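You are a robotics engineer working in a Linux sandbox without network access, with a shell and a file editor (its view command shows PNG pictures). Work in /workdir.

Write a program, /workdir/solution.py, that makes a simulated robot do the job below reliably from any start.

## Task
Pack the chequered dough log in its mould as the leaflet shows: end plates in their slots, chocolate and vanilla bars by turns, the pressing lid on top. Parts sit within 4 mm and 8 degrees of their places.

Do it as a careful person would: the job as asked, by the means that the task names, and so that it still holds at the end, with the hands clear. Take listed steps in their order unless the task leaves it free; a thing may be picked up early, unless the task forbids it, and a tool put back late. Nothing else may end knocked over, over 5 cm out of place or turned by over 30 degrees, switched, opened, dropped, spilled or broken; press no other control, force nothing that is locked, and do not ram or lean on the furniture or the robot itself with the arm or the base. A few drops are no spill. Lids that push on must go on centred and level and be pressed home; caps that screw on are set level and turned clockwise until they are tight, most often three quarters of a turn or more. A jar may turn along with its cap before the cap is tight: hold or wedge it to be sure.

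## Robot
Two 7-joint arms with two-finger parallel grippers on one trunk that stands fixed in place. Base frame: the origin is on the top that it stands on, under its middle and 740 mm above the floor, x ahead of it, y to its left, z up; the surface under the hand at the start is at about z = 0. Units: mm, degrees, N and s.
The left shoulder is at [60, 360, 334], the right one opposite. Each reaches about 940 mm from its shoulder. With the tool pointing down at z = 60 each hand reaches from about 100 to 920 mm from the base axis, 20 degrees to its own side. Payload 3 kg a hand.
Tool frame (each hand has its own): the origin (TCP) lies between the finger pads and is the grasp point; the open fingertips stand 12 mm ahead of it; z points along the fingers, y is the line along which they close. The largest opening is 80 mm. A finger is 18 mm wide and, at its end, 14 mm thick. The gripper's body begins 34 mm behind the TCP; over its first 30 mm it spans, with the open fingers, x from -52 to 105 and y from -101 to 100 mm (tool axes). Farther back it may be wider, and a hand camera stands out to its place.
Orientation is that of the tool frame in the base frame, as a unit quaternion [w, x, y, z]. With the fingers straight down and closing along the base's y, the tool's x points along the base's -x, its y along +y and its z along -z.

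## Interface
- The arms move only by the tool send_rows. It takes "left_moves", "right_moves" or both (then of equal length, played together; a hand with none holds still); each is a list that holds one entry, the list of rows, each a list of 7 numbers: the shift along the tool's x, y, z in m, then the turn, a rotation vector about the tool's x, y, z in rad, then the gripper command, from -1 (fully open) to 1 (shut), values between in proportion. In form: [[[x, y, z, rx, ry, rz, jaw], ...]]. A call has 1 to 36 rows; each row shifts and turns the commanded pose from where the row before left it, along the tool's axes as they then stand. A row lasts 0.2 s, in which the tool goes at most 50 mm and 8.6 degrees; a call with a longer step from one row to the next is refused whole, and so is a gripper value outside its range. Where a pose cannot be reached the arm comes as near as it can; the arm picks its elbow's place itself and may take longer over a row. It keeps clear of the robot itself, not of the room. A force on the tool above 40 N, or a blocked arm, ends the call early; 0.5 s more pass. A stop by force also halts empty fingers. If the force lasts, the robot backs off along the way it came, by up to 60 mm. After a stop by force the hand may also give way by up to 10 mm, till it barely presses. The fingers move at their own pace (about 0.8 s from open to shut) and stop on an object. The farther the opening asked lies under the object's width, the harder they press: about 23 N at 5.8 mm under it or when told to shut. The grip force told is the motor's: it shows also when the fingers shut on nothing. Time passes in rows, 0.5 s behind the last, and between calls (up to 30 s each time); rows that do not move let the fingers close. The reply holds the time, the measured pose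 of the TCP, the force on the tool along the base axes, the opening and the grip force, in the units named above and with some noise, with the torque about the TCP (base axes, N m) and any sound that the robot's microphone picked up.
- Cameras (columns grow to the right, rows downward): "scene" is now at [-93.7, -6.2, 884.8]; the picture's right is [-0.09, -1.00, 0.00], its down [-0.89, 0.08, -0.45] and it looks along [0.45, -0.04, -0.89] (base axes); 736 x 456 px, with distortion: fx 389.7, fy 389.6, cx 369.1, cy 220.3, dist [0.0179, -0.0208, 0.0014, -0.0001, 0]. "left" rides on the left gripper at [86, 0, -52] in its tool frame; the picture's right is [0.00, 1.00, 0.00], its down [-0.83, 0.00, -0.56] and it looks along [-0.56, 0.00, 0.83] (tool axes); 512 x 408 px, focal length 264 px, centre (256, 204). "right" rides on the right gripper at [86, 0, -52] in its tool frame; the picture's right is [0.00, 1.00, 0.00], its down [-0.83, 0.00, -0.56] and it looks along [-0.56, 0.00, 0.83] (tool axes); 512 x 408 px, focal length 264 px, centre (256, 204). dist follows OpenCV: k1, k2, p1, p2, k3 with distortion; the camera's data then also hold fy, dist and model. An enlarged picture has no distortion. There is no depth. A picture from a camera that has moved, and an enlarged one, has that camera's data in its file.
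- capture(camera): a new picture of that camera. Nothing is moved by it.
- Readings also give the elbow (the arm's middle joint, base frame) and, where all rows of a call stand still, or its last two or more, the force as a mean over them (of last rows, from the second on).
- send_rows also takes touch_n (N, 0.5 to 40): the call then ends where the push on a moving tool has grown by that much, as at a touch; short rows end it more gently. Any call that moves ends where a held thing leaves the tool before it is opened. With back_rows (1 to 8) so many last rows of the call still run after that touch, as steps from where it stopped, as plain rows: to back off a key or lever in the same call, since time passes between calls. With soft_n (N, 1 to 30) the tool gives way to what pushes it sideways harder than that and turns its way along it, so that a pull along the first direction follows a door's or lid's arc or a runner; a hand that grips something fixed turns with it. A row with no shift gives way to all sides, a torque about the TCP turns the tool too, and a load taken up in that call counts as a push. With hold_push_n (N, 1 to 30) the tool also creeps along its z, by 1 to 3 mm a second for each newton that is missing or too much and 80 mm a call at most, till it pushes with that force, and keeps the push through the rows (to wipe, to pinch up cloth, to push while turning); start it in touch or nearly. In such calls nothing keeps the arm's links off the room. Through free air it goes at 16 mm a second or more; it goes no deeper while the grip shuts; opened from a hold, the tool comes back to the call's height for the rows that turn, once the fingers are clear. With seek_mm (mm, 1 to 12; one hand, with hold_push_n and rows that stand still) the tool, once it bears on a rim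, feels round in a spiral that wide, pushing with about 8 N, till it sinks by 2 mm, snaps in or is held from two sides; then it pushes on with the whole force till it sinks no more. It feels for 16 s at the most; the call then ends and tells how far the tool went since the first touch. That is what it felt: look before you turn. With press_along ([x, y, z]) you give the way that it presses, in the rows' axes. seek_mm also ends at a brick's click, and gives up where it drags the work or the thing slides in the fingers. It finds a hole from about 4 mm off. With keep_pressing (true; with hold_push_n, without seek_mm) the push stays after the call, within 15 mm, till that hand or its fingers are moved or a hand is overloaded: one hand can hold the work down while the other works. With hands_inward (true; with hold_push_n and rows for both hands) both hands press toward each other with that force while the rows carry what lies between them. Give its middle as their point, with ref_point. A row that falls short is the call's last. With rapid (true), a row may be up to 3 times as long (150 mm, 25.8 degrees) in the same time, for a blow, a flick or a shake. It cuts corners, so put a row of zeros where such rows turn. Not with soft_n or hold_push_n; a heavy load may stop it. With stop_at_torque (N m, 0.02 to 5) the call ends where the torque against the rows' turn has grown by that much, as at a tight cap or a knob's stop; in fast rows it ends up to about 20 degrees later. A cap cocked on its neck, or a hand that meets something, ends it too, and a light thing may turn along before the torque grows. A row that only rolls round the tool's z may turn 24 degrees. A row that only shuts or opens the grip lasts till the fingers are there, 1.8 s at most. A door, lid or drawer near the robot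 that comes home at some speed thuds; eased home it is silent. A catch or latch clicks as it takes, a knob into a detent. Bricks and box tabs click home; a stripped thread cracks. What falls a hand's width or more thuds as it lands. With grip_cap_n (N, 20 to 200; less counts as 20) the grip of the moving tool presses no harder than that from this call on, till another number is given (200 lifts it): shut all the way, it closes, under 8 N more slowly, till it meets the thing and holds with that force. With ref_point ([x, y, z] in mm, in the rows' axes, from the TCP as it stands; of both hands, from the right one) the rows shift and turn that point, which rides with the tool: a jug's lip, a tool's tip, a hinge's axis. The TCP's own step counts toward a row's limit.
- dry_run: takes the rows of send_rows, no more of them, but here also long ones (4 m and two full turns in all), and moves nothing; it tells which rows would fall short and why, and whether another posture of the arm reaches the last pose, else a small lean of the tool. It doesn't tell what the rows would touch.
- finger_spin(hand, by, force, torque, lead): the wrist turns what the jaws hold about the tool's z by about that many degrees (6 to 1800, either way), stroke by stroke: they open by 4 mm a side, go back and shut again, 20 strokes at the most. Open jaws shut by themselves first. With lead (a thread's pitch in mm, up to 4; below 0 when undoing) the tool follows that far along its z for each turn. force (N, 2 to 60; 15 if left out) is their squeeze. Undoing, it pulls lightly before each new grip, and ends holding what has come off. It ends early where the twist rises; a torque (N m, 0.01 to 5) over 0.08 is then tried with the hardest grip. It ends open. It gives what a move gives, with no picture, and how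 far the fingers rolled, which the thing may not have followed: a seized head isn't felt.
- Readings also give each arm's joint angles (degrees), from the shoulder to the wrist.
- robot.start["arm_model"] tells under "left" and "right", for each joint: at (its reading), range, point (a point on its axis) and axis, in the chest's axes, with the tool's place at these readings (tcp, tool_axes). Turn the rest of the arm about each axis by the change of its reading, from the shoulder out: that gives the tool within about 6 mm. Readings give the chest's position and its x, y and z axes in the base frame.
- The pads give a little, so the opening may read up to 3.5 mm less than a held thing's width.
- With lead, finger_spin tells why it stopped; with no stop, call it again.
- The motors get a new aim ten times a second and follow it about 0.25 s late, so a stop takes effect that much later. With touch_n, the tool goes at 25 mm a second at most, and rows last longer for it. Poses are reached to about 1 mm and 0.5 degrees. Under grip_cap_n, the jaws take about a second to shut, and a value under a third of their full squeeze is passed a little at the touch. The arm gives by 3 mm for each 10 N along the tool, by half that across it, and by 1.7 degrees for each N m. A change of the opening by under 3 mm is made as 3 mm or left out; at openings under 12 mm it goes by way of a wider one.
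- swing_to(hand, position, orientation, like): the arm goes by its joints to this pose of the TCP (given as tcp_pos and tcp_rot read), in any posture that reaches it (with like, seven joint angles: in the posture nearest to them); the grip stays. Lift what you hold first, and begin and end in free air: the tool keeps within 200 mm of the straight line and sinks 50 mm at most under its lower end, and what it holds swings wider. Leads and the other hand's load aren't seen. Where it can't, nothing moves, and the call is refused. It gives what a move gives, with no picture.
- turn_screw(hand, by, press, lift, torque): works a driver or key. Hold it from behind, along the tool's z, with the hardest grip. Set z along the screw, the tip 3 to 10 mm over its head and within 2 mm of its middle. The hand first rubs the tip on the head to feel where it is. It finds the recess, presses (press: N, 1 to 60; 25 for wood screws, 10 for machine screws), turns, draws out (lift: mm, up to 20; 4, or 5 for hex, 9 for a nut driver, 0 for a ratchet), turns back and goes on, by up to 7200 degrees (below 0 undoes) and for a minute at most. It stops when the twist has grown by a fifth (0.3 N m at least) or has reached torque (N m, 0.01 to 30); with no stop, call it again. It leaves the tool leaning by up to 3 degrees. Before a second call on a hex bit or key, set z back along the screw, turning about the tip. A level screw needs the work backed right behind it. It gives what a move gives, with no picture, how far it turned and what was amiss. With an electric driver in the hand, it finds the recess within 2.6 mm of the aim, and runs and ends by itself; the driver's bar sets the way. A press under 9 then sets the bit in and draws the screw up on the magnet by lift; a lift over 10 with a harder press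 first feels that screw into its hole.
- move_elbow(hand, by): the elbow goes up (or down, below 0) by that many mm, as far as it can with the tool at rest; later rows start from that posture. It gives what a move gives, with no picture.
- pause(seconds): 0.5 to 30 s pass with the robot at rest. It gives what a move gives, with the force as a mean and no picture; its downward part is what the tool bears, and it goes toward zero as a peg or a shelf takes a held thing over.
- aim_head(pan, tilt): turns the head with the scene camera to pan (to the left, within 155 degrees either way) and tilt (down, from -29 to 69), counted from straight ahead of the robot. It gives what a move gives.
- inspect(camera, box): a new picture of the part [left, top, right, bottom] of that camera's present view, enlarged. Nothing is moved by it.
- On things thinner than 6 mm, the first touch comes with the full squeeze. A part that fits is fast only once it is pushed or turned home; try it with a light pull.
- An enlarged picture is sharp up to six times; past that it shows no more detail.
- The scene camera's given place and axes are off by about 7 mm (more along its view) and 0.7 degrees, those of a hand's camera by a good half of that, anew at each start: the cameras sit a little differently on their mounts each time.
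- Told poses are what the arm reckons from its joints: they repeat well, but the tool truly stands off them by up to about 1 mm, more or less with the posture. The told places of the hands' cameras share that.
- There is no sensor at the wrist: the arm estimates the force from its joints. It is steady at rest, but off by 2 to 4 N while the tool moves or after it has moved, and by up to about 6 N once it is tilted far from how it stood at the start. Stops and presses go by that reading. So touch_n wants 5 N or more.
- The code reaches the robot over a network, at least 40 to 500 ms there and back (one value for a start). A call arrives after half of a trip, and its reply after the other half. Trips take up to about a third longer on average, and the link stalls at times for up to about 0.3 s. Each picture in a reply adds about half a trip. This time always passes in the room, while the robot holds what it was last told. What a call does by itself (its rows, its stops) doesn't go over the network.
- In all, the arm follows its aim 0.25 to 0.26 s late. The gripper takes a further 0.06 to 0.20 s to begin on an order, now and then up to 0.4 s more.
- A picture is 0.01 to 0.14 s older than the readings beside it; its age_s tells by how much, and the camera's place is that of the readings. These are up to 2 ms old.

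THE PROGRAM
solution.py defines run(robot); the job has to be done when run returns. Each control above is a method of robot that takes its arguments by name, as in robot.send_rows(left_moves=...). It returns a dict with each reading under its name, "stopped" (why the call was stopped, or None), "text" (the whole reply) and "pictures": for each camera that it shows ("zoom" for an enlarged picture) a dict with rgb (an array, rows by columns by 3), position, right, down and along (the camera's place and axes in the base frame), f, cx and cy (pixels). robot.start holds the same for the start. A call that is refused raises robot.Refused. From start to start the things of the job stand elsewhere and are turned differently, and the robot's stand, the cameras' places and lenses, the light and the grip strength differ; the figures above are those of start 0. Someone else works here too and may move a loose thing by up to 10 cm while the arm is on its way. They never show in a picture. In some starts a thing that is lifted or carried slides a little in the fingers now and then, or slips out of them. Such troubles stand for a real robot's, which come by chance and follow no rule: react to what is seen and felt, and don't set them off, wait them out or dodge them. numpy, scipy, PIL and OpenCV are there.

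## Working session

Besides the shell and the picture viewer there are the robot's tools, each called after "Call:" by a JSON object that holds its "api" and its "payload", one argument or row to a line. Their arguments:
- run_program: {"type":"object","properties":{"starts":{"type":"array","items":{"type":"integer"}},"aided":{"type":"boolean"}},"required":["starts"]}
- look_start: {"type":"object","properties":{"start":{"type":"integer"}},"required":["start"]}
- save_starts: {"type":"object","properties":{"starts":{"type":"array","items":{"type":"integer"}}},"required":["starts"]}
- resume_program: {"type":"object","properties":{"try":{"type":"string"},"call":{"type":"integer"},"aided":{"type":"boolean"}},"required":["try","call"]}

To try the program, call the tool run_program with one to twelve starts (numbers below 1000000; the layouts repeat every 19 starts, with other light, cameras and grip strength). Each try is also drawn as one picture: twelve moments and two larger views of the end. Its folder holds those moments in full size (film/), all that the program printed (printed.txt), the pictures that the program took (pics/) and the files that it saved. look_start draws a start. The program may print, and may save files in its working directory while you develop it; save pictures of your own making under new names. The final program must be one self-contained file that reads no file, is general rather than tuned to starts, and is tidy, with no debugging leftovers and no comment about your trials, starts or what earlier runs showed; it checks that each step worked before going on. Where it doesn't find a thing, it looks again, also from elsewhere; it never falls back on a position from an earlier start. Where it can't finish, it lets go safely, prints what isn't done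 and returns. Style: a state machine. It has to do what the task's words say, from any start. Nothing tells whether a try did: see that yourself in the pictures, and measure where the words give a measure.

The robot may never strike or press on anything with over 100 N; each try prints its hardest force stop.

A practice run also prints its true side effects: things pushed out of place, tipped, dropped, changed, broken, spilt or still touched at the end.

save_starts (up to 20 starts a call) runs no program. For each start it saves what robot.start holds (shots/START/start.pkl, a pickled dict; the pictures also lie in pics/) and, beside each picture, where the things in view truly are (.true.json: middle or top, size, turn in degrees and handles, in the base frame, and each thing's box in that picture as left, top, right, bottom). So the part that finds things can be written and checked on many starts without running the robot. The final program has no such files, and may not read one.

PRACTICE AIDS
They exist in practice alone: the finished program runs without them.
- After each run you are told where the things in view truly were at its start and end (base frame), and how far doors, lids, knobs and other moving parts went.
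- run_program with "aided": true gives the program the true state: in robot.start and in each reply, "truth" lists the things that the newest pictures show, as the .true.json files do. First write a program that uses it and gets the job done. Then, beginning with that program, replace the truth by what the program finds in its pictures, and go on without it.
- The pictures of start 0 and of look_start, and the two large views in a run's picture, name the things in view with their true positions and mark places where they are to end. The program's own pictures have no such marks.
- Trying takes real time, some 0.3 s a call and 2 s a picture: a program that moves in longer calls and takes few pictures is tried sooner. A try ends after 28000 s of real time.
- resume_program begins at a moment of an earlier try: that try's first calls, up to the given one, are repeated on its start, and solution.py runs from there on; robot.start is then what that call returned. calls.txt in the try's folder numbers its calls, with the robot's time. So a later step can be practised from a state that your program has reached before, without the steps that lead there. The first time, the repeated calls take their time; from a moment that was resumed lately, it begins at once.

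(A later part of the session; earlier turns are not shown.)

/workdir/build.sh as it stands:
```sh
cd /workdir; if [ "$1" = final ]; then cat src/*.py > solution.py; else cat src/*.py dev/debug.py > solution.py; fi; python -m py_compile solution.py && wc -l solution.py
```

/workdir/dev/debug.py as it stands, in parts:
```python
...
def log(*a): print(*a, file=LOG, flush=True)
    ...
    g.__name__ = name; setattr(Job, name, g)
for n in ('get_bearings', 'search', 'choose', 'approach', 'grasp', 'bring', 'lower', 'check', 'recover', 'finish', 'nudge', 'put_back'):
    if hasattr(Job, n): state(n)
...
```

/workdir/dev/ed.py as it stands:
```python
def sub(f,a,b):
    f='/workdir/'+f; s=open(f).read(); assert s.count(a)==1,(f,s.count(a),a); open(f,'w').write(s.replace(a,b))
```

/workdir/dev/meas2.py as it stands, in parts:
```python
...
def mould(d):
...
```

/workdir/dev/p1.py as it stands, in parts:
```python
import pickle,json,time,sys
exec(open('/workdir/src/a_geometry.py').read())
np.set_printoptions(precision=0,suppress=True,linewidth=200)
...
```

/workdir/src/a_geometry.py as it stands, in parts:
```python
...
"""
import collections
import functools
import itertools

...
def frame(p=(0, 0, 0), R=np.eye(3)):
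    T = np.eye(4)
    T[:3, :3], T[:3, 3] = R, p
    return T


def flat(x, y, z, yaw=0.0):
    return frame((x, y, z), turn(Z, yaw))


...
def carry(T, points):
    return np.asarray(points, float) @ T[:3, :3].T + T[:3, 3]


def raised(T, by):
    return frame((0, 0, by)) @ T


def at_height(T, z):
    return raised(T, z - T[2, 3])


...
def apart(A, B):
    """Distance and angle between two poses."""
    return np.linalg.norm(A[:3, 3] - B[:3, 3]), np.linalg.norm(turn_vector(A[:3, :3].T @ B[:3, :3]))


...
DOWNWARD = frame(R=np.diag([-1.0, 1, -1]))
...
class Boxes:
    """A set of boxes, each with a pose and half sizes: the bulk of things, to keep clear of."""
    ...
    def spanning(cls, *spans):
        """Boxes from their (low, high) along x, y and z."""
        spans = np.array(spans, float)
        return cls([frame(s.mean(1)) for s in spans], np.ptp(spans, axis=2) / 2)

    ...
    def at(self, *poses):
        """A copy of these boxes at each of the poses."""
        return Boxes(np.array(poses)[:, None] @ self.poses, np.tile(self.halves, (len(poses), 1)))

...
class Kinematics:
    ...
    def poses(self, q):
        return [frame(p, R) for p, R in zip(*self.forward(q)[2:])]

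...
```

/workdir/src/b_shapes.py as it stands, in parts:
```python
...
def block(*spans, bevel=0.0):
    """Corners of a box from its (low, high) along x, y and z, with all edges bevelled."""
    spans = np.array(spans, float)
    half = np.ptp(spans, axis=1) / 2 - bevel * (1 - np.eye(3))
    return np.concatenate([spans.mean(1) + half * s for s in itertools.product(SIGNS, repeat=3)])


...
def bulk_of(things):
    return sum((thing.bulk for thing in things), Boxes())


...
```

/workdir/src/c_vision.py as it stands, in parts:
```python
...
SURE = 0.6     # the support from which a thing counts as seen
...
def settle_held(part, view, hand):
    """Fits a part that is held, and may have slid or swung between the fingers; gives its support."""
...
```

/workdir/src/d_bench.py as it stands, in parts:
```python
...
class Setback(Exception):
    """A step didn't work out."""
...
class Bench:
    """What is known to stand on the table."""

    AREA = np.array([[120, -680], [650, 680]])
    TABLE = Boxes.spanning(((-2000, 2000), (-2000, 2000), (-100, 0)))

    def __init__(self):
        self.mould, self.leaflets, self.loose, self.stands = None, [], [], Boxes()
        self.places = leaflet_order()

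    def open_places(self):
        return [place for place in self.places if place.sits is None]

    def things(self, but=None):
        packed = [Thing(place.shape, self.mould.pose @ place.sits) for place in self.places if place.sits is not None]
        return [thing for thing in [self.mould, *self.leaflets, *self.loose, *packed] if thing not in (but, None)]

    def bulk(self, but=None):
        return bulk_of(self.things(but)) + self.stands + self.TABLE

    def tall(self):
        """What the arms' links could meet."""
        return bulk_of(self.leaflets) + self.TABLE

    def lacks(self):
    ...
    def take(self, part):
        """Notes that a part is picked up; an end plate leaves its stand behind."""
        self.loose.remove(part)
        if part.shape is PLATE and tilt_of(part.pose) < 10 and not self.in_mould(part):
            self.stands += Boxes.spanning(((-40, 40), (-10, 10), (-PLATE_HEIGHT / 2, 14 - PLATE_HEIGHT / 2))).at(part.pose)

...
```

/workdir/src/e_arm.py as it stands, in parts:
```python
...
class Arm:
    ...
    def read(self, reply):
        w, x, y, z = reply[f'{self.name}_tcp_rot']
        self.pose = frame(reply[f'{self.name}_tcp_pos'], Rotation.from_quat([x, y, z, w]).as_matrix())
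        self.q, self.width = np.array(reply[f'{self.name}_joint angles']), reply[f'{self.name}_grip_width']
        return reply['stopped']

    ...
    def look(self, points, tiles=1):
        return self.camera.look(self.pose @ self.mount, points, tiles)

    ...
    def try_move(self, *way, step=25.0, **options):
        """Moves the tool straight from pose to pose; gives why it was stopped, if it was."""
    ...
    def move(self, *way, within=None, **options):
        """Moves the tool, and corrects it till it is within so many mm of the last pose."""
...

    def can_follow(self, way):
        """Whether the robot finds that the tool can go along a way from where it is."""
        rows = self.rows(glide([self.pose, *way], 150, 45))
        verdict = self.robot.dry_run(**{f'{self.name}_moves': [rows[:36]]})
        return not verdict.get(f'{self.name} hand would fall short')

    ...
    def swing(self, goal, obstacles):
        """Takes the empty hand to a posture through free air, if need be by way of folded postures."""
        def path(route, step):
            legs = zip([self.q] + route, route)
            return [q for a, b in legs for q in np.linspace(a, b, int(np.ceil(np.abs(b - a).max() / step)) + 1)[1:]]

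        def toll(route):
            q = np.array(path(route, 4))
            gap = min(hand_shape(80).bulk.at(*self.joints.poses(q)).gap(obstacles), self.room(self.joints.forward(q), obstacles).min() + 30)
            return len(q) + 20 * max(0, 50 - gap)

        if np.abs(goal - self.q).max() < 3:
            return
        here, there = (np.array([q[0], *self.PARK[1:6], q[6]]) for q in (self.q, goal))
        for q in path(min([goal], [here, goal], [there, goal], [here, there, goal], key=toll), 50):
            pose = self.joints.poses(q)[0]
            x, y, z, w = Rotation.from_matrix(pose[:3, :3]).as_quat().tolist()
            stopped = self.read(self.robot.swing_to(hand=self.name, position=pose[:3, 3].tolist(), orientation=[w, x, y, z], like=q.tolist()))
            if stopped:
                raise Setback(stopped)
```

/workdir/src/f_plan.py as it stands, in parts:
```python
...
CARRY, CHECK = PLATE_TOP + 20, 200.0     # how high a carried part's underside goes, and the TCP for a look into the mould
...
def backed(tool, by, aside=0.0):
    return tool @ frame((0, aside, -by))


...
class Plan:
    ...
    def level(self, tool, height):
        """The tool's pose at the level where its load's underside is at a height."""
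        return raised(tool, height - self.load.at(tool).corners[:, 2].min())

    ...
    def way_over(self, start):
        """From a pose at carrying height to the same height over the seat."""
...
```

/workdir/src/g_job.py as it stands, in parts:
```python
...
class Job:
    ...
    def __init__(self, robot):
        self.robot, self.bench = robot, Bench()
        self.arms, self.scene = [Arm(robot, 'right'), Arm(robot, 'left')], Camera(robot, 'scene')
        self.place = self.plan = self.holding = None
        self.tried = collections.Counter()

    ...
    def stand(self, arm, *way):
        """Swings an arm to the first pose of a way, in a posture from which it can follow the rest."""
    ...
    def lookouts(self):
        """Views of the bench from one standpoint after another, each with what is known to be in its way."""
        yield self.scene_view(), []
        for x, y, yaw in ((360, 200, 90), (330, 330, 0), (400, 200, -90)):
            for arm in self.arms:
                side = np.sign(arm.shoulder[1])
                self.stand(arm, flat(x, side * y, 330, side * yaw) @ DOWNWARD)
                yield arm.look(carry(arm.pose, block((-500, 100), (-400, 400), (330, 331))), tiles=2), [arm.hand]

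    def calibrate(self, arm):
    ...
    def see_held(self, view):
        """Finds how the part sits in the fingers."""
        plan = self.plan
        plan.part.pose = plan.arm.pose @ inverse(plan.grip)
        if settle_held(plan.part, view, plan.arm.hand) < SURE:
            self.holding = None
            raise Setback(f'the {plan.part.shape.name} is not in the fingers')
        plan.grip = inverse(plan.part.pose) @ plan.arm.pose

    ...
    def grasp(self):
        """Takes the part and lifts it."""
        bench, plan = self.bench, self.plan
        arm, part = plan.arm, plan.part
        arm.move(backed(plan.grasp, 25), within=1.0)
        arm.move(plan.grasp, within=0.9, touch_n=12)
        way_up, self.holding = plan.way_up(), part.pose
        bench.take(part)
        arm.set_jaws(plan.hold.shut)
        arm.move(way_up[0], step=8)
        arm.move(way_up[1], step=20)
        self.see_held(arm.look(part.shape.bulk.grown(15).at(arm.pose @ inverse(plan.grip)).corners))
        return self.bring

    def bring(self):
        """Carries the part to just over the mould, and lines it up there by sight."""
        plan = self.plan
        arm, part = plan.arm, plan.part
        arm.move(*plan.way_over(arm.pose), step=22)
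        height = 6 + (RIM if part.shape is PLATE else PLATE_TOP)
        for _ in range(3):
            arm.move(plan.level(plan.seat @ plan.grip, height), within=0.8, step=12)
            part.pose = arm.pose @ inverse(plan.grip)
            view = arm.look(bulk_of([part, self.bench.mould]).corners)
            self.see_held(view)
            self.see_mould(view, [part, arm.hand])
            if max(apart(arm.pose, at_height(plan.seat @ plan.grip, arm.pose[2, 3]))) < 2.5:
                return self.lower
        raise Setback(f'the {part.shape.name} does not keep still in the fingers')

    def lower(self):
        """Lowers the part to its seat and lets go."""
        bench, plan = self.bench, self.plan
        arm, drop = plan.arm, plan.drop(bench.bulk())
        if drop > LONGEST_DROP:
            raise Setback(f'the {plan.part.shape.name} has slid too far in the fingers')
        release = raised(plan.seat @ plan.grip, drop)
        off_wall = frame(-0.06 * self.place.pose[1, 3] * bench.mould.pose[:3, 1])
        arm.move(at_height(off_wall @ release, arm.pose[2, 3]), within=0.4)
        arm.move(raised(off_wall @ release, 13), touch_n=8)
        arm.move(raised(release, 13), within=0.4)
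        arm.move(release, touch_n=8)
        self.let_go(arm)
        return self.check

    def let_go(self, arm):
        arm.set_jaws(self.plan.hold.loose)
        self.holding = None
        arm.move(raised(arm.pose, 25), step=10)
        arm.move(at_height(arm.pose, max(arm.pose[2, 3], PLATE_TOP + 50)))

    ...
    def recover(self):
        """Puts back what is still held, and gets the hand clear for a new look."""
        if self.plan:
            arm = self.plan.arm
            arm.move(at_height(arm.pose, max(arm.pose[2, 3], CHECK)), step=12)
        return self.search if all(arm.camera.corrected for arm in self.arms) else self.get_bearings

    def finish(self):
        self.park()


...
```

View /workdir/dev/a.png

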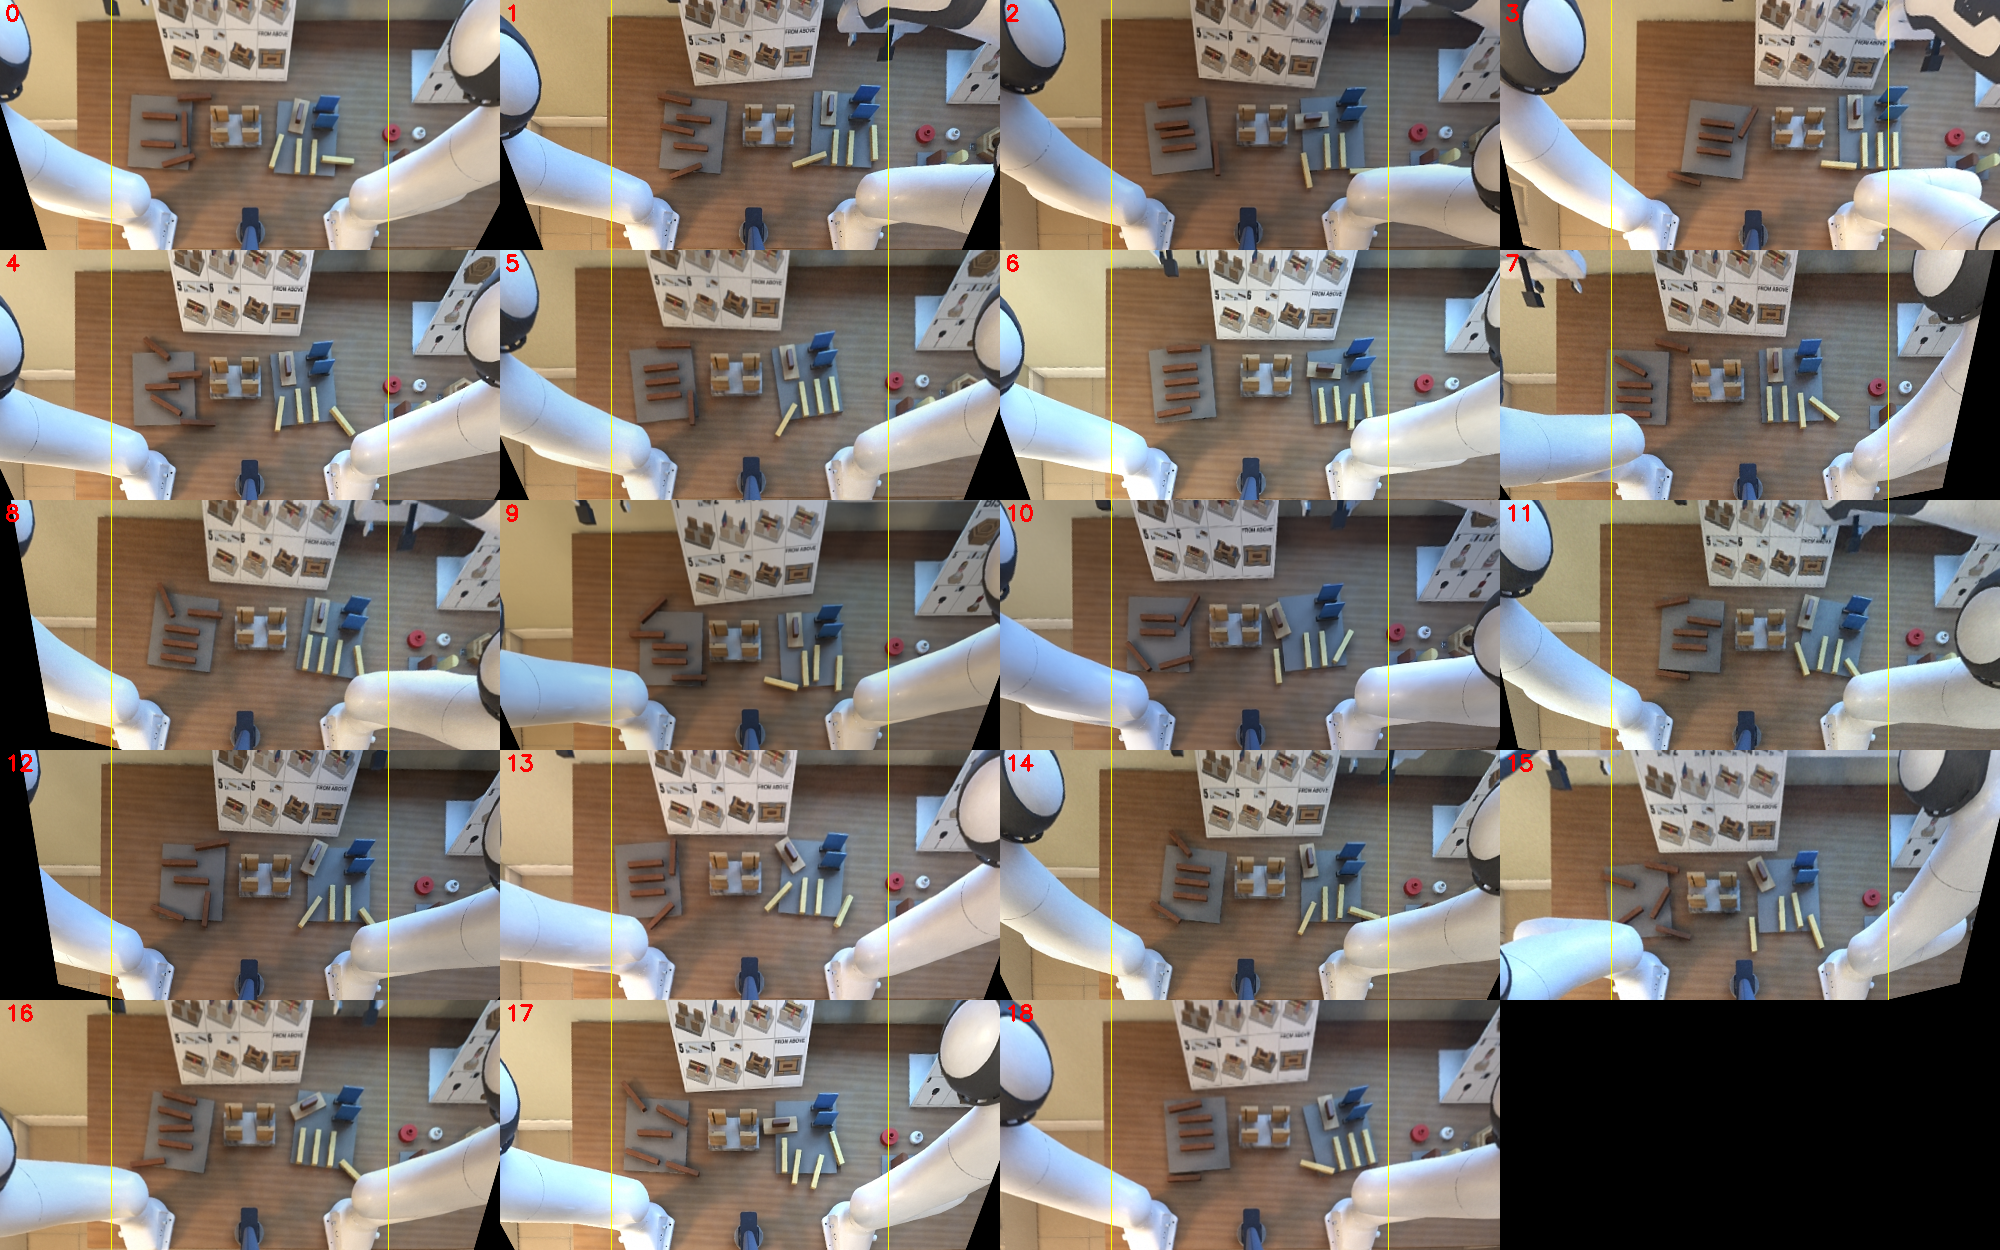

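```bash
cd /workdir && python - <<'E'
exec(open('dev/ed.py').read())
# bench: keep-out beyond the job's own area
sub('src/d_bench.py',"""(-100, 0)))

""","""(-100, 0)))
    BEYOND = Boxes.spanning(*[((-300, 400), sorted((side * near, side * 1200)), (0, top))     # other people's things, from the mould
                              for side in SIGNS for near, top in ((540, 70), (650, 280))])

""")
sub('src/d_bench.py',"""        return bulk_of(self.things(but)) + self.stands + self.TABLE
""","""        return bulk_of([thing for thing in self.things(but) if thing not in self.leaflets]) + self.stands + self.tall()
""")
sub('src/d_bench.py',"""        return bulk_of(self.leaflets) + self.TABLE
""","""        beyond = self.BEYOND.at(frame(self.mould.pose[:3, 3])) if self.mould else Boxes()
        return bulk_of(self.leaflets) + self.TABLE + beyond
""")
# arm
sub('src/e_arm.py',"""    def can_follow(self, way):""","""    def ease(self, pose, slack=2.5):
        \"\"\"Moves the tool gently to a pose; a touch within slack of it counts as being there.\"\"\"
        stopped = self.try_move(pose, touch_n=7)
        if apart(self.pose, pose)[0] > slack or (stopped and 'force' not in stopped):
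            raise Setback(stopped or f'the {self.name} arm fell short')

    def can_follow(self, way):""")
s=open('src/e_arm.py').read()
i=s.index("        if np.abs(goal - self.q).max() < 3:")
s=s[:i]+'''        for attempt in range(3):
            if np.abs(goal - self.q).max() < 3:
                return
            here, there = (np.array([q[0], *self.PARK[1:6], q[6]]) for q in (self.q, goal))
            route = sorted([[goal], [here, goal], [there, goal], [here, there, goal]], key=toll)[attempt]
            with contextlib.suppress(self.robot.Refused):
                for q in path(route, 50 / (1 + attempt)):
                    self.swing_to(q)
                return
        raise Setback(f'the {self.name} arm finds no way')

    def swing_to(self, q):
        pose = self.joints.poses(q)[0]
        x, y, z, w = Rotation.from_matrix(pose[:3, :3]).as_quat().tolist()
        stopped = self.read(self.robot.swing_to(hand=self.name, position=pose[:3, 3].tolist(), orientation=[w, x, y, z], like=q.tolist()))
        if stopped:
            raise Setback(stopped)
'''
open('src/e_arm.py','w').write(s)
sub('src/a_geometry.py',"import collections\n","import collections\nimport contextlib\n")
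# job
sub('src/g_job.py',"""        for x, y, yaw in ((360, 200, 90), (330, 330, 0), (400, 200, -90)):
            for arm in self.arms:
                side = np.sign(arm.shoulder[1])
                self.stand(arm, flat(x, side * y, 330, side * yaw) @ DOWNWARD)
                yield arm.look(carry(arm.pose, block((-500, 100), (-400, 400), (330, 331))), tiles=2), [arm.hand]
""","""        for (x, y, yaw), arm in itertools.product(((360, 200, 90), (400, 380, -90), (380, 100, 0)), self.arms):
            side = np.sign(arm.shoulder[1])
            with contextlib.suppress(Setback):
                self.stand(arm, flat(x, side * y, 330, side * yaw) @ DOWNWARD)
                yield arm.look(carry(arm.pose, block((-500, 100), (-400, 400), (330, 331))), tiles=2), [arm.hand]
""")
sub('src/g_job.py',"self.place = self.plan = self.holding = None","self.place = self.plan = None\n        self.trail, self.held = [], False     # the tool's way since it shut on a part, and whether that is still in it")
sub('src/g_job.py',"""        if settle_held(plan.part, view, plan.arm.hand) < SURE:
            self.holding = None
""","""        self.held = settle_held(plan.part, view, plan.arm.hand) > SURE
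        if not self.held:
""")
sub('src/g_job.py',"""        arm.move(backed(plan.grasp, 25), within=1.0)
        arm.move(plan.grasp, within=0.9, touch_n=12)
        way_up, self.holding = plan.way_up(), part.pose
        bench.take(part)
""","""        arm.move(backed(plan.grasp, 22), within=0.8)
        arm.ease(plan.grasp)
        way_up = plan.way_up()
        self.trail, self.held = [plan.grasp, *way_up], True
        bench.take(part)
""")
sub('src/g_job.py',"""        arm.move(*plan.way_over(arm.pose), step=22)
""","""        for pose in plan.way_over(arm.pose):
            self.trail.append(pose)
        arm.move(*self.trail[3:], step=22)
""")
sub('src/g_job.py',"""        arm.move(raised(off_wall @ release, 13), touch_n=8)
        arm.move(raised(release, 13), within=0.4)
        arm.move(release, touch_n=8)
""","""        arm.ease(raised(off_wall @ release, 13))
        arm.move(raised(release, 13), within=0.4)
        arm.ease(release)
""")
sub('src/g_job.py',"        self.holding = None\n        arm.move(raised","        self.trail, self.held = [], False\n        arm.move(raised")
sub('src/g_job.py',"""        if self.plan:
            arm = self.plan.arm
            arm.move(at_height(arm.pose, max(arm.pose[2, 3], CHECK)), step=12)
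        return self.search if""","""        if self.plan:
            arm = self.plan.arm
            arm.move(at_height(arm.pose, max(arm.pose[2, 3], CHECK)), step=12)
        if self.trail:
            self.put_back()
        return self.search if""")
sub('src/g_job.py',"""    def finish(self):
""","""    def put_back(self):
        \"\"\"Goes back the way that the part came and opens there; a little higher if the part may have fallen.\"\"\"
        plan, (start, *way) = self.plan, self.trail
        arm = plan.arm
        reached = int(np.argmin([np.linalg.norm((pose - arm.pose)[:2, 3]) + apart(pose, arm.pose)[1] for pose in way[1:]]))
        arm.move(*[max(pose, plan.level(pose, CARRY), key=lambda T: T[2, 3]) for pose in way[reached + 1:0:-1]], step=22)
        arm.try_move(raised(start, 25), touch_n=7)
        if self.held:
            arm.try_move(raised(start, 1), touch_n=7)
        self.let_go(arm)

    def finish(self):
        if self.trail:
            self.put_back()
""")
sub('dev/debug.py',"'finish', 'nudge', 'put_back'","'finish', 'nudge', 'put_back'")
E
sh build.sh
```

```text
1347 solution.py
```

Call:
{"api": "run_program", "payload": {
  "starts": [4],
  "aided": true
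}}

```text
start 4: the program ran to its end; ended at 423 s after 259 calls; force stops 0; side effects: chequer vanilla is still touched; picture: runs/018_start4/film.png
truly, at the start (base frame, mm): chocolate dough bar middle [223.0, 182.0, 18.0], turned 91.0 degrees; vanilla dough bar middle [253.0, -107.0, 19.0], turned 172.0 degrees; chocolate dough bar middle [285.0, 294.0, 19.0], turned -121.0 degrees; vanilla dough bar middle [281.0, -175.0, 19.0], turned 6.0 degrees; chocolate dough bar middle [350.0, 306.0, 19.0], turned -89.0 degrees; vanilla dough bar middle [286.0, -229.0, 19.0], turned 6.0 degrees; chocolate dough bar middle [392.0, 227.0, 19.0], turned 94.0 degrees; vanilla dough bar middle [228.0, -329.0, 17.0], turned -138.0 degrees; chocolate dough bar middle [485.0, 327.0, 18.0], turned -131.0 degrees; end plate middle [398.0, -246.0, 51.0], turned -84.0 degrees; end plate middle [458.0, -240.0, 51.0], turned -84.0 degrees; pressing lid middle [416.0, -134.0, 28.0], turned 6.0 degrees; leaflet middle [646.0, 25.0, 133.0], turned -92.0 degrees; mould parts board middle [353.0, -195.0, 12.0], turned -84.0 degrees; log mould middle [370.0, 50.0, 43.0], turned -90.0 degrees; dough bar board middle [350.0, 306.0, 5.0], turned -89.0 degrees
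truly, at the end (base frame, mm): chocolate dough bar middle [223.0, 182.0, 18.0], turned 91.0 degrees; vanilla dough bar middle [370.0, 50.0, 29.0], turned -90.0 degrees; chocolate dough bar middle [285.0, 294.0, 19.0], turned -121.0 degrees; vanilla dough bar middle [285.0, -203.0, 19.0], turned 11.0 degrees; chocolate dough bar middle [350.0, 306.0, 19.0], turned -89.0 degrees; vanilla dough bar middle [286.0, -229.0, 19.0], turned 6.0 degrees; chocolate dough bar middle [351.0, 50.0, 29.0], turned 90.0 degrees; vanilla dough bar middle [228.0, -334.0, 105.0], turned -139.0 degrees; chocolate dough bar middle [389.0, 49.0, 29.0], turned 90.0 degrees; end plate middle [369.0, -14.0, 61.0], turned 0.0 degrees; pressing lid middle [416.0, -134.0, 28.0], turned 6.0 degrees; chocolate dough log middle [255.0, -526.0, 42.0], turned -90.0 degrees; mould parts board middle [353.0, -195.0, 12.0], turned -84.0 degrees; barrel cap middle [360.0, -510.0, 13.0], turned -90.0 degrees; small dough board middle [255.0, -560.0, 3.0], turned -90.0 degrees; vanilla dough log middle [255.0, -596.0, 42.0], turned -90.0 degrees
setback in grasp: the vanilla bar is not in the fingers
setback in grasp: the left arm fell short
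setback in recover: the left arm fell short
setback in recover: the left arm fell short
setback in recover: the left arm fell short
setback in recover: the left arm fell short
setback in recover: the left arm fell short
setback in recover: the left arm fell short
setback in recover: the left arm fell short
setback in recover: the left arm fell short
setback in recover: the left arm fell short
setback in recover: the left arm fell short
setback in recover: the left arm fell short
setback in recover: the left arm fell short
setback in recover: the left arm fell short
setback in recover: the left arm fell short
setback in recover: the left arm fell short
setback in recover: the left arm fell short
setback in recover: the left arm fell short
setback in recover: the left arm fell short
setback in finish: the left arm fell short
not done: bar 1 of layer 2, bar 2 of layer 2, bar 3 of layer 2, bar 1 of layer 3, bar 2 of layer 3, bar 3 of layer 3, pressing lid
```

```bash
cd /workdir && cat > dev/lg.sh <<'E'
# usage: lg.sh run from to
sed -n "${2:-1},${3:-9999}p" /workdir/runs/$1*/log.txt | sed -e 's/  */ /g' -e 's/\[ /[/g' -e 's/chocolate/choc/;s/vanilla/van/' | cut -c1-${4:-170}
E
sh dev/lg.sh 018 | awk '/^choose/{c++} c>=2' | head -150
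```

```text
choose #61 t=122 cpu=28 end plate 1
 plan ('right', array([399.1, -247.7, 51. ]), array([0., 0., 33., 0., 0., 0.]), 15, 0)
approach #61 t=122 cpu=28 end plate 2
 #63 swing right [-28. -54. 48. 161. 40. 69. -109.] off 0.5
 #64 r to [358.6 -252.2 274. ] off [0.1 0.2 0. ] [-0.2 -0. 0.1] F [0.9, 0.5, 0.6] w 0.0 27.8
 #65 r to [358.7 -252. 274. ] off [0.1 0. 0.1] [0. 0. 0.] F [0.8, 0.5, 0.6] w 15.0 0.0
 v66 settle end plate 0.99 at [399.3 -245.5 51. ] moved [2.1 -0.4 -0. -0.4 -0. 0.2] err [1.3 0.5 -0. ] -0.1 tilt 0.4/0 
 dry every row is in reach
 #68 r to [398.8 -245.6 129. ] off [0.6 0.6 -0.2] [0.3 0.2 -0. ] F [-1.3, 0.4, 0.6] w 15.0 0.1
 v69 settle end plate 0.90 at [399.3 -246.2 51. ] moved [-0.6 0.1 0. -0.1 0. -0.4] err [1.3 -0.2 -0. ] -0.5 tilt 0.5/0 
grasp #69 t=134 cpu=28 end plate 2
 #70 r to [398.8 -246.2 106. ] off [-0.6 -0.7 0.5] [-0.2 -0.2 -0.1] F [-0.5, 0.4, -0.5] w 15.0 0.0
 #71 r to [398.8 -246.2 106. ] off [0.7 0.3 -0.4] [0.2 -0.2 -0.1] F [-0.8, 0.2, 0.0] w 15.0 0.1
 #72 r to [398.8 -246.2 106. ] off [0. 0.3 0.4] [-0.2 0.3 -0.1] F [-0.3, 0.2, -0.2] w 15.0 0.1
 #73 r to [399. -246.2 84. ] off [0. -0.5 0.2] [0. -0.1 0.1] F [-0.2, 0.6, 0.8] w 15.0 0.1
 #74 r to [399. -246.7 84.2] off [-0.3 0. -0.3] [-0. -0. 0.2] F [0.2, -0.1, 0.9] w 4.4 40.8
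 #75 r to [398.8 -246.2 104. ] off [-0.3 0.5 0.4] [0. -0.1 0.3] F [0.3, 0.0, 0.6] w 4.4 41.7
 #76 r to [398.8 -246.2 196. ] off [-0.3 -0.1 -1.1] [0.1 -0.2 -0.3] F [-0.6, 0.7, -0.8] w 4.4 41.4
 v77 settle_held end plate 0.99 at [398.9 -246.3 163.1] moved [-0.1 -0.1 1.2 0.2 0.7 0.2] err [-0.1 -0.3 0.1] 0.4 tilt 0.8/0 
bring #77 t=145 cpu=28 end plate 2
 #78 r to [370.4 114.5 194.8] off [1.1 -0.5 0. ] [0. 0.1 -0.2] F [0.1, -1.3, -0.8] w 4.4 41.3
 #79 r to [370.4 114.5 164.8] off [-0.1 -0.7 -0.2] [0. 0.1 0.3] F [0.6, -0.2, -0.1] w 4.4 41.3
 v80 settle_held end plate 1.00 at [369.7 113.8 132.6] moved [0.3 0.2 -0.2 -0.1 0.1 -0.1] err [0.7 -0.2 0.6] 0.4 tilt 0.1/1 
 v80 fit mould 0.94 at [370.3 50.1 -0.1] moved [-0. 0. -0.1 0. 0. -0. ] err [0.3 0.1 -0.1] 0.2 tilt 0.0/0 
lower #80 t=152 cpu=29 end plate 2
 #81 r to [370.7 114.7 164.6] off [0.4 0.7 0.3] [0.1 -0. 0.2] F [0.6, -0.9, -0.4] w 4.4 41.2
 #82 r to [370.7 114.7 164.6] off [-0.6 0.3 0.1] [-0.4 -0. -0.4] F [-0.3, -0.7, -0.4] w 4.4 41.3
 #83 r to [370.7 114.7 164.6] off [0.5 -0.6 -0.1] [0.1 -0. 0.2] F [-0.4, -0.8, 0.4] w 4.4 41.3
 #84 r to [370.7 114.7 106.9] off [0. -0. -0.5] [0.1 -0. -0.4] F [-0.3, 0.0, 0.4] w 4.4 41.1
 #85 r to [370.7 114.7 106.9] off [-0.2 -0.1 0.9] [0.1 -0. 0.2] F [-0.5, -0.1, 0.1] w 4.4 40.7
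 #86 r to [370.7 114.7 106.9] off [-0.2 -0.1 -0.7] [0.1 -0. 0.2] F [-0.5, -0.5, 0.2] w 4.4 41.4
 #87 r to [370.7 114.7 106.9] off [-0.3 0.2 0.5] [-0.4 -0. -0.2] F [-0.8, 0.4, 0.0] w 4.4 40.9
 #88 r to [370.7 114.7 93.9] off [-0.2 0.3 0.3] [0.1 -0. -0.4] F [-0.3, -0.4, 1.7] w 4.4 41.2
 #89 r to [370.5 115. 94.2] off [0. 0.1 -0.1] [0. -0. 0.6] F [-0.1, 0.1, 1.0] w 15.4 0.1
 #90 r to [370.5 115.1 119.1] off [0. 0.3 -0.5] [0. 0. 0.] F [-0.6, -0.2, 1.2] w 15.4 0.0
 #91 r to [370.5 115.4 152. ] off [0.5 -0.4 0.4] [0. -0.1 -0. ] F [0.0, -0.1, 1.3] w 15.4 0.0
check #91 t=169 cpu=29 end plate 2
 #92 r to [340.3 50. 200. ] off [0. 0.2 -0.2] [0.1 0.2 0. ] F [0.0, -0.1, 0.1] w 15.4 0.0
 v93 fit mould 0.93 at [370.1 50.2 -0. ] moved [0. 0.2 -0. 0. 0. 0. ] err [0.1 0.2 -0. ] 0.2 tilt 0.0/0 
 v93 fit end plate 0.98 at [369.6 114.6 61.1] moved [0.3 0. 0.2 0.2 0.4 -0.2] err [0.6 -0.4 0.1] 0.0 tilt 0.5/0 
choose #93 t=171 cpu=29 end plate 2
 plan ('left', array([485.6, 324.2, 19.3]), array([0. , 0. , 13.5, 0. , 0. , 0. ]), 28, 0)
approach #93 t=171 cpu=29 bar 1 of layer 1
 #98 swing left [5. -7. -9. 143. 5. 53. 41.] off 1.5
 #99 l to [485.4 371.6 221.6] off [-0.1 -0.1 -0.1] [0.1 0. -0.1] F [-1.1, 0.5, -0.3] w 0.0 31.7
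 #100 l to [485.3 371.5 221.5] off [0. 0. -0.1] [0. 0. 0.] F [-1.1, 0.4, -0.3] w 27.9 0.0
 v101 settle choc bar 0.86 at [486.1 326.5 22.2] moved [1.5 1.3 3.2 2.1 2.2 -0.5] err [1.1 -0.5 4.2] -1.3 tilt 12.8/12 
 dry every row is in reach
 #103 l to [497.6 332.5 79.3] off [1.3 0.3 -0.5] [0.1 -0. 0.2] F [-0.7, 1.2, -0.3] w 27.9 0.0
 v104 settle choc bar 0.95 at [486.1 326. 18. ] moved [0.6 -0.6 -4.2 2.9 -4. 1.3] err [1.1 -1. 0. ] -0.3 tilt 10.9/12 
grasp #104 t=190 cpu=30 bar 1 of layer 1
 #105 l to [492.8 326.7 52.9] off [-0.8 0.3 0. ] [0.2 -0.1 -0. ] F [0.1, -0.6, 0.4] w 27.9 0.1
 #106 l to [492.8 326.7 52.9] off [0.3 -0.4 0. ] [0.2 -0.1 -0. ] F [0.1, 0.1, 0.7] w 27.9 0.0
 #107 l to [488.6 326.3 31.3] off [0.2 0.3 0.3] [-0.3 -0.1 -0.1] F [0.2, -0.1, 0.6] w 27.9 0.0
 #108 l to [488.8 326.6 31.6] off [-0.2 0.1 -0.4] [0. 0. 0.] F [0.1, 0.0, 0.9] w 17.2 0.4
 #109 l to [492.4 326.7 50.9] off [0. 0. 0.6] [0.2 0.4 -0. ] F [-0.3, 0.8, -1.1] w 17.2 1.0
 #110 l to [492.4 326.7 153.6] off [-0.4 -0.2 -0.4] [-0.1 0.1 0.3] F [-0.1, -0.3, -0.8] w 17.4 1.1
 v111 settle_held choc bar 0.98 at [490.4 325.8 137.4] moved [0.6 -1.3 -2.3 0.2 -1.4 -0.2] err [0.4 -0.2 -1.6] -0.4 tilt 10.1/11 
bring #111 t=200 cpu=30 bar 1 of layer 1
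 #112 l to [390.2 50.5 146.8] off [-0.3 0.2 -0.2] [0.3 -0. -0. ] F [0.0, 1.4, -1.2] w 17.4 0.6
 #113 l to [390.2 50.5 132.8] off [0.3 -0.1 0.5] [-0.4 -0.2 0.3] F [0.5, 0.1, 0.0] w 17.4 1.2
 #114 l to [390.2 50.5 132.8] off [0.2 -0.1 0.1] [0.1 -0.2 -0.4] F [0.4, 0.0, 0.1] w 17.4 1.3
 v115 settle_held choc bar 0.98 at [390.6 49.4 115.2] moved [0.8 1.5 -1.9 -0.3 2.7 -0.3] err [0.6 -1.6 -3.8] -0.5 tilt 2.8/1 
 v115 fit mould 0.90 at [370.4 49.6 -0.2] moved [-0.6 -0.3 -0.2 0. 0. -0.5] err [0.4 -0.4 -0.2] -0.3 tilt 0.0/0 
 #116 l to [388.9 51.3 134.7] off [-0.3 -0.2 -0.1] [-0.2 0.2 0.1] F [0.4, -0.1, -1.0] w 17.4 1.2
 v117 settle_held choc bar 0.96 at [388.9 49. 116.6] moved [0.2 0.1 -0.4 -0.1 0.6 -0. ] err [-0.1 -2. -3.4] -0.2 tilt 0.5/2 
 v117 fit mould 0.94 at [370.4 49.2 -0.2] moved [-0.3 -0. -0.2 0. 0. 0. ] err [0.4 -0.8 -0.2] -0.3 tilt 0.0/0 
lower #117 t=210 cpu=30 bar 1 of layer 1
 #118 l to [387.7 51.4 134.6] off [0.9 -0.1 -0.3] [0.4 0.3 0.1] F [0.3, -0.1, -0.9] w 17.4 1.7
 #119 l to [387.7 51.4 134.6] off [0. -0.1 -0.4] [-0.1 -0.2 0.1] F [0.7, 0.0, -1.7] w 17.4 1.4
 #120 l to [387.7 51.4 134.6] off [-0.3 1.1 0.4] [-0.1 -0.2 0.1] F [0.5, 0.1, -2.0] w 17.4 1.1
 #121 l to [387.7 51.4 66.8] off [-0.3 0.1 -0.1] [0. -0. -0.4] F [-0.7, 1.1, 0.1] w 17.4 1.7
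 #122 l to [388.8 51.4 66.8] off [-0.4 -0.8 -0. ] [-0.1 -0.1 0.1] F [-1.1, 1.1, -0.3] w 17.4 0.8
 #123 l to [388.8 51.4 66.8] off [0.2 0.1 -0.4] [-0.1 -0.1 0.1] F [-1.0, 0.4, -0.4] w 17.2 0.6
 #124 l to [388.8 51.4 66.8] off [0.5 0. 0.8] [-0.1 0.4 0.1] F [-0.9, 0.7, -0.9] w 17.2 0.8
 #125 l to [388.8 51.4 53.8] off [-0.2 0.3 -0. ] [-0.1 -0.1 0.1] F [-0.1, 0.9, -1.2] w 17.4 1.2
 #126 l to [388.6 51.7 53.8] off [0. -0.1 0. ] [0.6 -0.1 0. ] F [-0.3, 0.2, -1.1] w 28.4 0.0
 #127 l to [388.6 51.6 78.8] off [-0.8 0.6 -0.3] [-0. 0. 0.2] F [0.0, -1.0, -1.9] w 28.4 0.1
 #128 l to [387.8 52.2 152. ] off [0.3 0.2 0.2] [-0.2 -0. -0.2] F [-0.6, -0.8, -1.0] w 28.4 0.1
check #128 t=228 cpu=30 bar 1 of layer 1
 #129 l to [370.6 19.2 200. ] off [-0.5 0.4 -0.3] [-0.2 -0.2 -0.2] F [-0.3, 0.8, -0.9] w 28.4 0.1
 v130 fit mould 0.96 at [370.7 49.4 -0. ] moved [0.2 -0.2 -0. 0. 0. 0. ] err [0.7 -0.6 -0. ] -0.2 tilt 0.0/0 
 v130 fit choc bar 0.65 at [389.2 50.2 31.2] moved [-0.9 -0.2 2.2 -0.2 -2.7 0. ] err [0.2 1.2 2.2] -0.2 tilt 2.7/0 
choose #130 t=229 cpu=31 bar 1 of layer 1
 plan ('left', array([253.3, -107.4, 19. ]), array([0. , 0. , 13.5, 0. , 0. , 0. ]), 28, 0)
approach #130 t=229 cpu=31 bar 2 of layer 1
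 #132 swing left [59. 5. 11. 130. 1. 43. -120.] off 4.0
 #133 l to [248.1 -138.7 223.5] off [0.3 0.2 0.2] [0. 0. 0.2] F [1.0, 1.4, -0.5] w 0.0 29.8
 #134 l to [248.4 -138.5 223.7] off [0. 0. -0.1] [0. 0. 0.] F [0.8, 1.2, -0.6] w 27.9 0.1
 v135 settle van bar 0.99 at [252.8 -106.3 13.9] moved [0.6 -1.2 -5. -4.5 -3.4 0.9] err [-0.2 0.7 -5.1] 0.4 tilt 4.1/0 
 v135 settle van bar 1.00 at [281.7 -176.7 18.7] moved [0.8 -0.9 -0.3 -1.6 0.4 0. ] err [0.7 -1.7 -0.3] -0.7 tilt 1.7/0 
 dry every row is in reach
 #137 l to [256. -109. 72.3] off [0.3 0.7 0.2] [-0.1 0.1 -0.2] F [-0.9, 0.8, 0.9] w 27.9 0.1
 v138 settle van bar 0.95 at [254.1 -107.2 19.4] moved [-1.1 0.5 5.6 -1.7 3.6 -0.4] err [1.1 -0.2 0.4] -0.1 tilt 3.8/0 
grasp #138 t=241 cpu=31 bar 2 of layer 1
 #139 l to [253.7 -109.5 54.9] off [0.3 -0.3 0.3] [0.2 -0.2 -0. ] F [0.7, -0.1, -0.1] w 27.9 0.0
 #140 l to [254. -108.1 32.9] off [-0.5 0.4 -0.2] [0.1 0.2 -0. ] F [-0.9, -0.4, 0.1] w 27.9 0.2
 #141 l to [253.5 -107.7 32.7] off [-0.1 -0.2 0. ] [0. 0.1 0. ] F [-0.4, -0.4, -0.3] w 17.2 0.8
 #142 l to [253.7 -109.4 52.9] off [-0.2 -0.1 0. ] [0.1 -0.2 -0. ] F [0.3, 0.8, -0.9] w 17.4 1.3
 #143 l to [253.7 -109.4 145.2] off [0.3 0.4 0. ] [-0.2 0.1 -0.1] F [-0.2, -0.1, -0.6] w 17.4 1.7
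 v144 settle_held van bar 0.93 at [254.3 -108.6 128. ] moved [-0.2 0.7 -3.7 -0. -0.7 -0.1] err [0.3 -0.6 -1. ] -0.4 tilt 3.7/4 
bring #144 t=249 cpu=31 bar 2 of layer 1
 #145 l to [370.2 49. 148.2] off [-0.3 0.1 -0.8] [-0. 0.2 0.2] F [-1.1, -0.2, -0.6] w 17.4 0.6
 #146 l to [370.2 49. 134.2] off [0. 0.8 -0.2] [-0.1 -0.2 0.2] F [-0.6, -0.1, -0.4] w 17.4 1.1
 #147 l to [370.2 49. 134.2] off [0. -0.6 0.6] [-0.1 -0.2 0.2] F [-0.3, 0.1, -0.4] w 17.4 1.2
 #148 l to [370.2 49. 134.2] off [0.3 0.3 -0.7] [0.4 0.2 -0.2] F [0.3, 0.0, -0.7] w 17.4 1.2
 v149 settle_held van bar 0.89 at [371.2 48.1 116.4] moved [1.8 0.1 0. 0.1 0.6 -0.2] err [1.2 -0.9 -1.6] -0.6 tilt 1.1/1 
 v149 fit mould 0.90 at [370.8 49.5 -0.1] moved [0.1 -0.1 -0.1 0. 0. -0. ] err [0.8 -0.5 -0.1] -0.3 tilt 0.0/0 
lower #149 t=258 cpu=32 bar 2 of layer 1
 #150 l to [370.2 51. 133.5] off [0.1 -0.2 0.6] [0. 0.2 0.1] F [0.1, 0.3, -0.5] w 17.4 1.4
 #151 l to [370.2 51. 133.5] off [-0.1 -0.6 0.5] [0. -0.3 0.1] F [0.1, 0.4, -0.7] w 17.4 0.6
 #152 l to [370.2 51. 133.5] off [-0.1 0.7 0.1] [0. 0.2 -0.5] F [-0.3, 0.3, -0.8] w 17.4 1.1
 #153 l to [370.2 51. 67. ] off [0.1 -0.3 -0.9] [-0.1 -0.2 -0. ] F [-1.4, 0.2, 0.1] w 17.4 0.6
 #154 l to [370.2 51. 67. ] off [-0.2 -0.1 -0.1] [0. -0.3 -0. ] F [-1.4, 0.4, -0.3] w 17.4 0.3
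 #155 l to [370.2 51. 67. ] off [0.3 0.5 0.7] [0. 0.2 0.1] F [-1.7, 0.9, -0.5] w 17.4 1.3
 #156 l to [370.2 51. 67. ] off [0.3 0.3 -0.6] [0. 0.2 -0. ] F [-1.7, 0.9, 0.2] w 17.4 1.7
 #157 l to [370.2 51. 54. ] off [-0.4 -0.5 0.3] [-0.1 -0.4 -0. ] F [0.1, 0.5, 0.8] w 17.4 1.0
 #158 l to [369.8 50.5 54.3] off [-0.1 0.2 0. ] [0. 0. 0.] F [0.0, 0.5, 1.2] w 28.4 0.1
 #159 l to [369.7 50.7 79.3] off [-0.6 0.4 -0.4] [0. 0. 0.] F [-0.7, 1.0, -0.5] w 28.4 0.1
 #160 l to [369.1 51.1 152. ] off [0.2 -0.1 0.2] [-0. 0. 0.1] F [0.8, 1.3, -0.3] w 28.4 0.1
check #160 t=275 cpu=32 bar 2 of layer 1
 #161 l to [370.8 19.5 200. ] off [0.2 -0.5 0.1] [-0. 0.2 -0.1] F [0.2, 0.1, -0.3] w 28.4 0.0
 v162 fit mould 0.97 at [370.7 49.4 0. ] moved [-0.1 0. 0. 0. -0. 0. ] err [0.7 -0.6 0. ] -0.2 tilt 0.0/0 
 v162 fit van bar 0.90 at [370.6 49.3 29.9] moved [0.1 -0.2 0.9 -0.1 1.3 0. ] err [0.6 -0.7 0.9] -0.2 tilt 1.3/0 
choose #162 t=277 cpu=32 bar 2 of layer 1
 plan ('left', array([392.7, 225.9, 19. ]), array([0. , 0. , 13.5, 0. , 0. , 180. ]), 28, 0)
approach #162 t=277 cpu=32 bar 3 of layer 1
 #164 swing left [-44. -35. 66. 151. 41. 53. -97.] off 3.6
 #165 l to [435.1 228.4 222.1] off [-0.2 -0.2 -0.3] [0.2 0. -0. ] F [0.2, 0.9, 1.0] w 0.0 29.4
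 #166 l to [434.9 228.2 221.8] off [0. 0. 0.] [0. 0. 0.] F [0.3, 0.6, 1.3] w 27.9 0.0
 v167 settle choc bar 0.92 at [392.3 226.6 21.8] moved [0.7 0.4 2.8 -1.4 0.1 -0.3] err [0.3 -0.4 2.8] -0.7 tilt 0.7/0 
 v167 settle choc bar 1.00 at [226. 183.4 20. ] moved [1.4 -1.7 1. 0.2 -9.1 2.5] err [3. 1.4 2. ] -1.4 tilt 9.1/8 
 dry every row is in reach
 #169 l to [391.5 226.7 80.3] off [1. 0.7 0.4] [-0.3 -0.3 0.3] F [0.9, -0.1, 1.3] w 27.9 0.1
 v170 settle choc bar 0.94 at [392. 226.5 20.1] moved [-0.1 0.3 -1.7 0.7 -1. -0.3] err [0. -0.5 1.1] -1.0 tilt 0.9/0 
grasp #170 t=289 cpu=32 bar 3 of layer 1
 #171 l to [392. 226. 55.6] off [-0. -0.4 -0.3] [0.3 0. 0.2] F [0.4, -0.1, -0.1] w 27.9 0.0
 #172 l to [392. 226.3 33.6] off [-0.4 0.6 0.5] [0.2 -0. -0.4] F [0.2, 0.1, -0.3] w 27.9 0.1
 #173 l to [391.6 226.9 34.1] off [-0.2 -0.1 -0.3] [0. 0. 0.] F [0.5, 0.0, -0.2] w 17.4 1.5
 #174 l to [392. 226. 53.6] off [-0. -0.8 0.4] [-0.4 0. 0.1] F [0.7, -0.1, -1.3] w 17.4 1.0
 #175 l to [392. 226. 145.4] off [-0.4 -0.1 -0.7] [0.1 0. 0.1] F [0.2, 0.7, -1.4] w 17.4 0.4
 v176 settle_held choc bar 0.88 at [392.6 224.2 128.5] moved [-2. -0.9 -2.7 0.2 2.1 -0.2] err [0.6 -1.8 -1.5] 0.0 tilt 1.2/0 
bring #176 t=298 cpu=32 bar 3 of layer 1
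 #177 l to [351.3 50.9 147.2] off [-0.6 1.2 -0.3] [0.2 0. -0.1] F [0.6, 0.7, -1.8] w 17.4 1.3
 #178 l to [351.3 50.9 133.2] off [0.3 -1.2 0.5] [0.2 0. -0.1] F [-0.8, 0.8, -0.4] w 17.4 1.1
 #179 l to [351.3 50.9 133.2] off [0.1 0.7 -0.8] [-0.4 -0.1 -0.1] F [-0.7, 0.3, 0.6] w 17.4 1.4
 #180 l to [351.3 50.9 133.2] off [0.1 0.1 0.5] [0.2 -0.1 0.4] F [-0.2, 0.9, 0.3] w 17.4 1.3
 v181 settle_held choc bar 0.98 at [351.9 49.9 115.5] moved [0.3 0.4 -2. 0. -2.5 -0.4] err [-0.1 -1.1 -3.5] -0.2 tilt 2.8/1 
 v181 fit mould 0.90 at [370.7 49.2 -0.2] moved [-0.2 0. -0.2 -0. 0. 0. ] err [0.7 -0.8 -0.2] -0.2 tilt 0.0/0 
 #182 l to [351.6 51.2 135.1] off [-0.3 -0.7 0.1] [0.1 0. -0. ] F [-0.7, 0.9, -0.9] w 17.4 1.4
```

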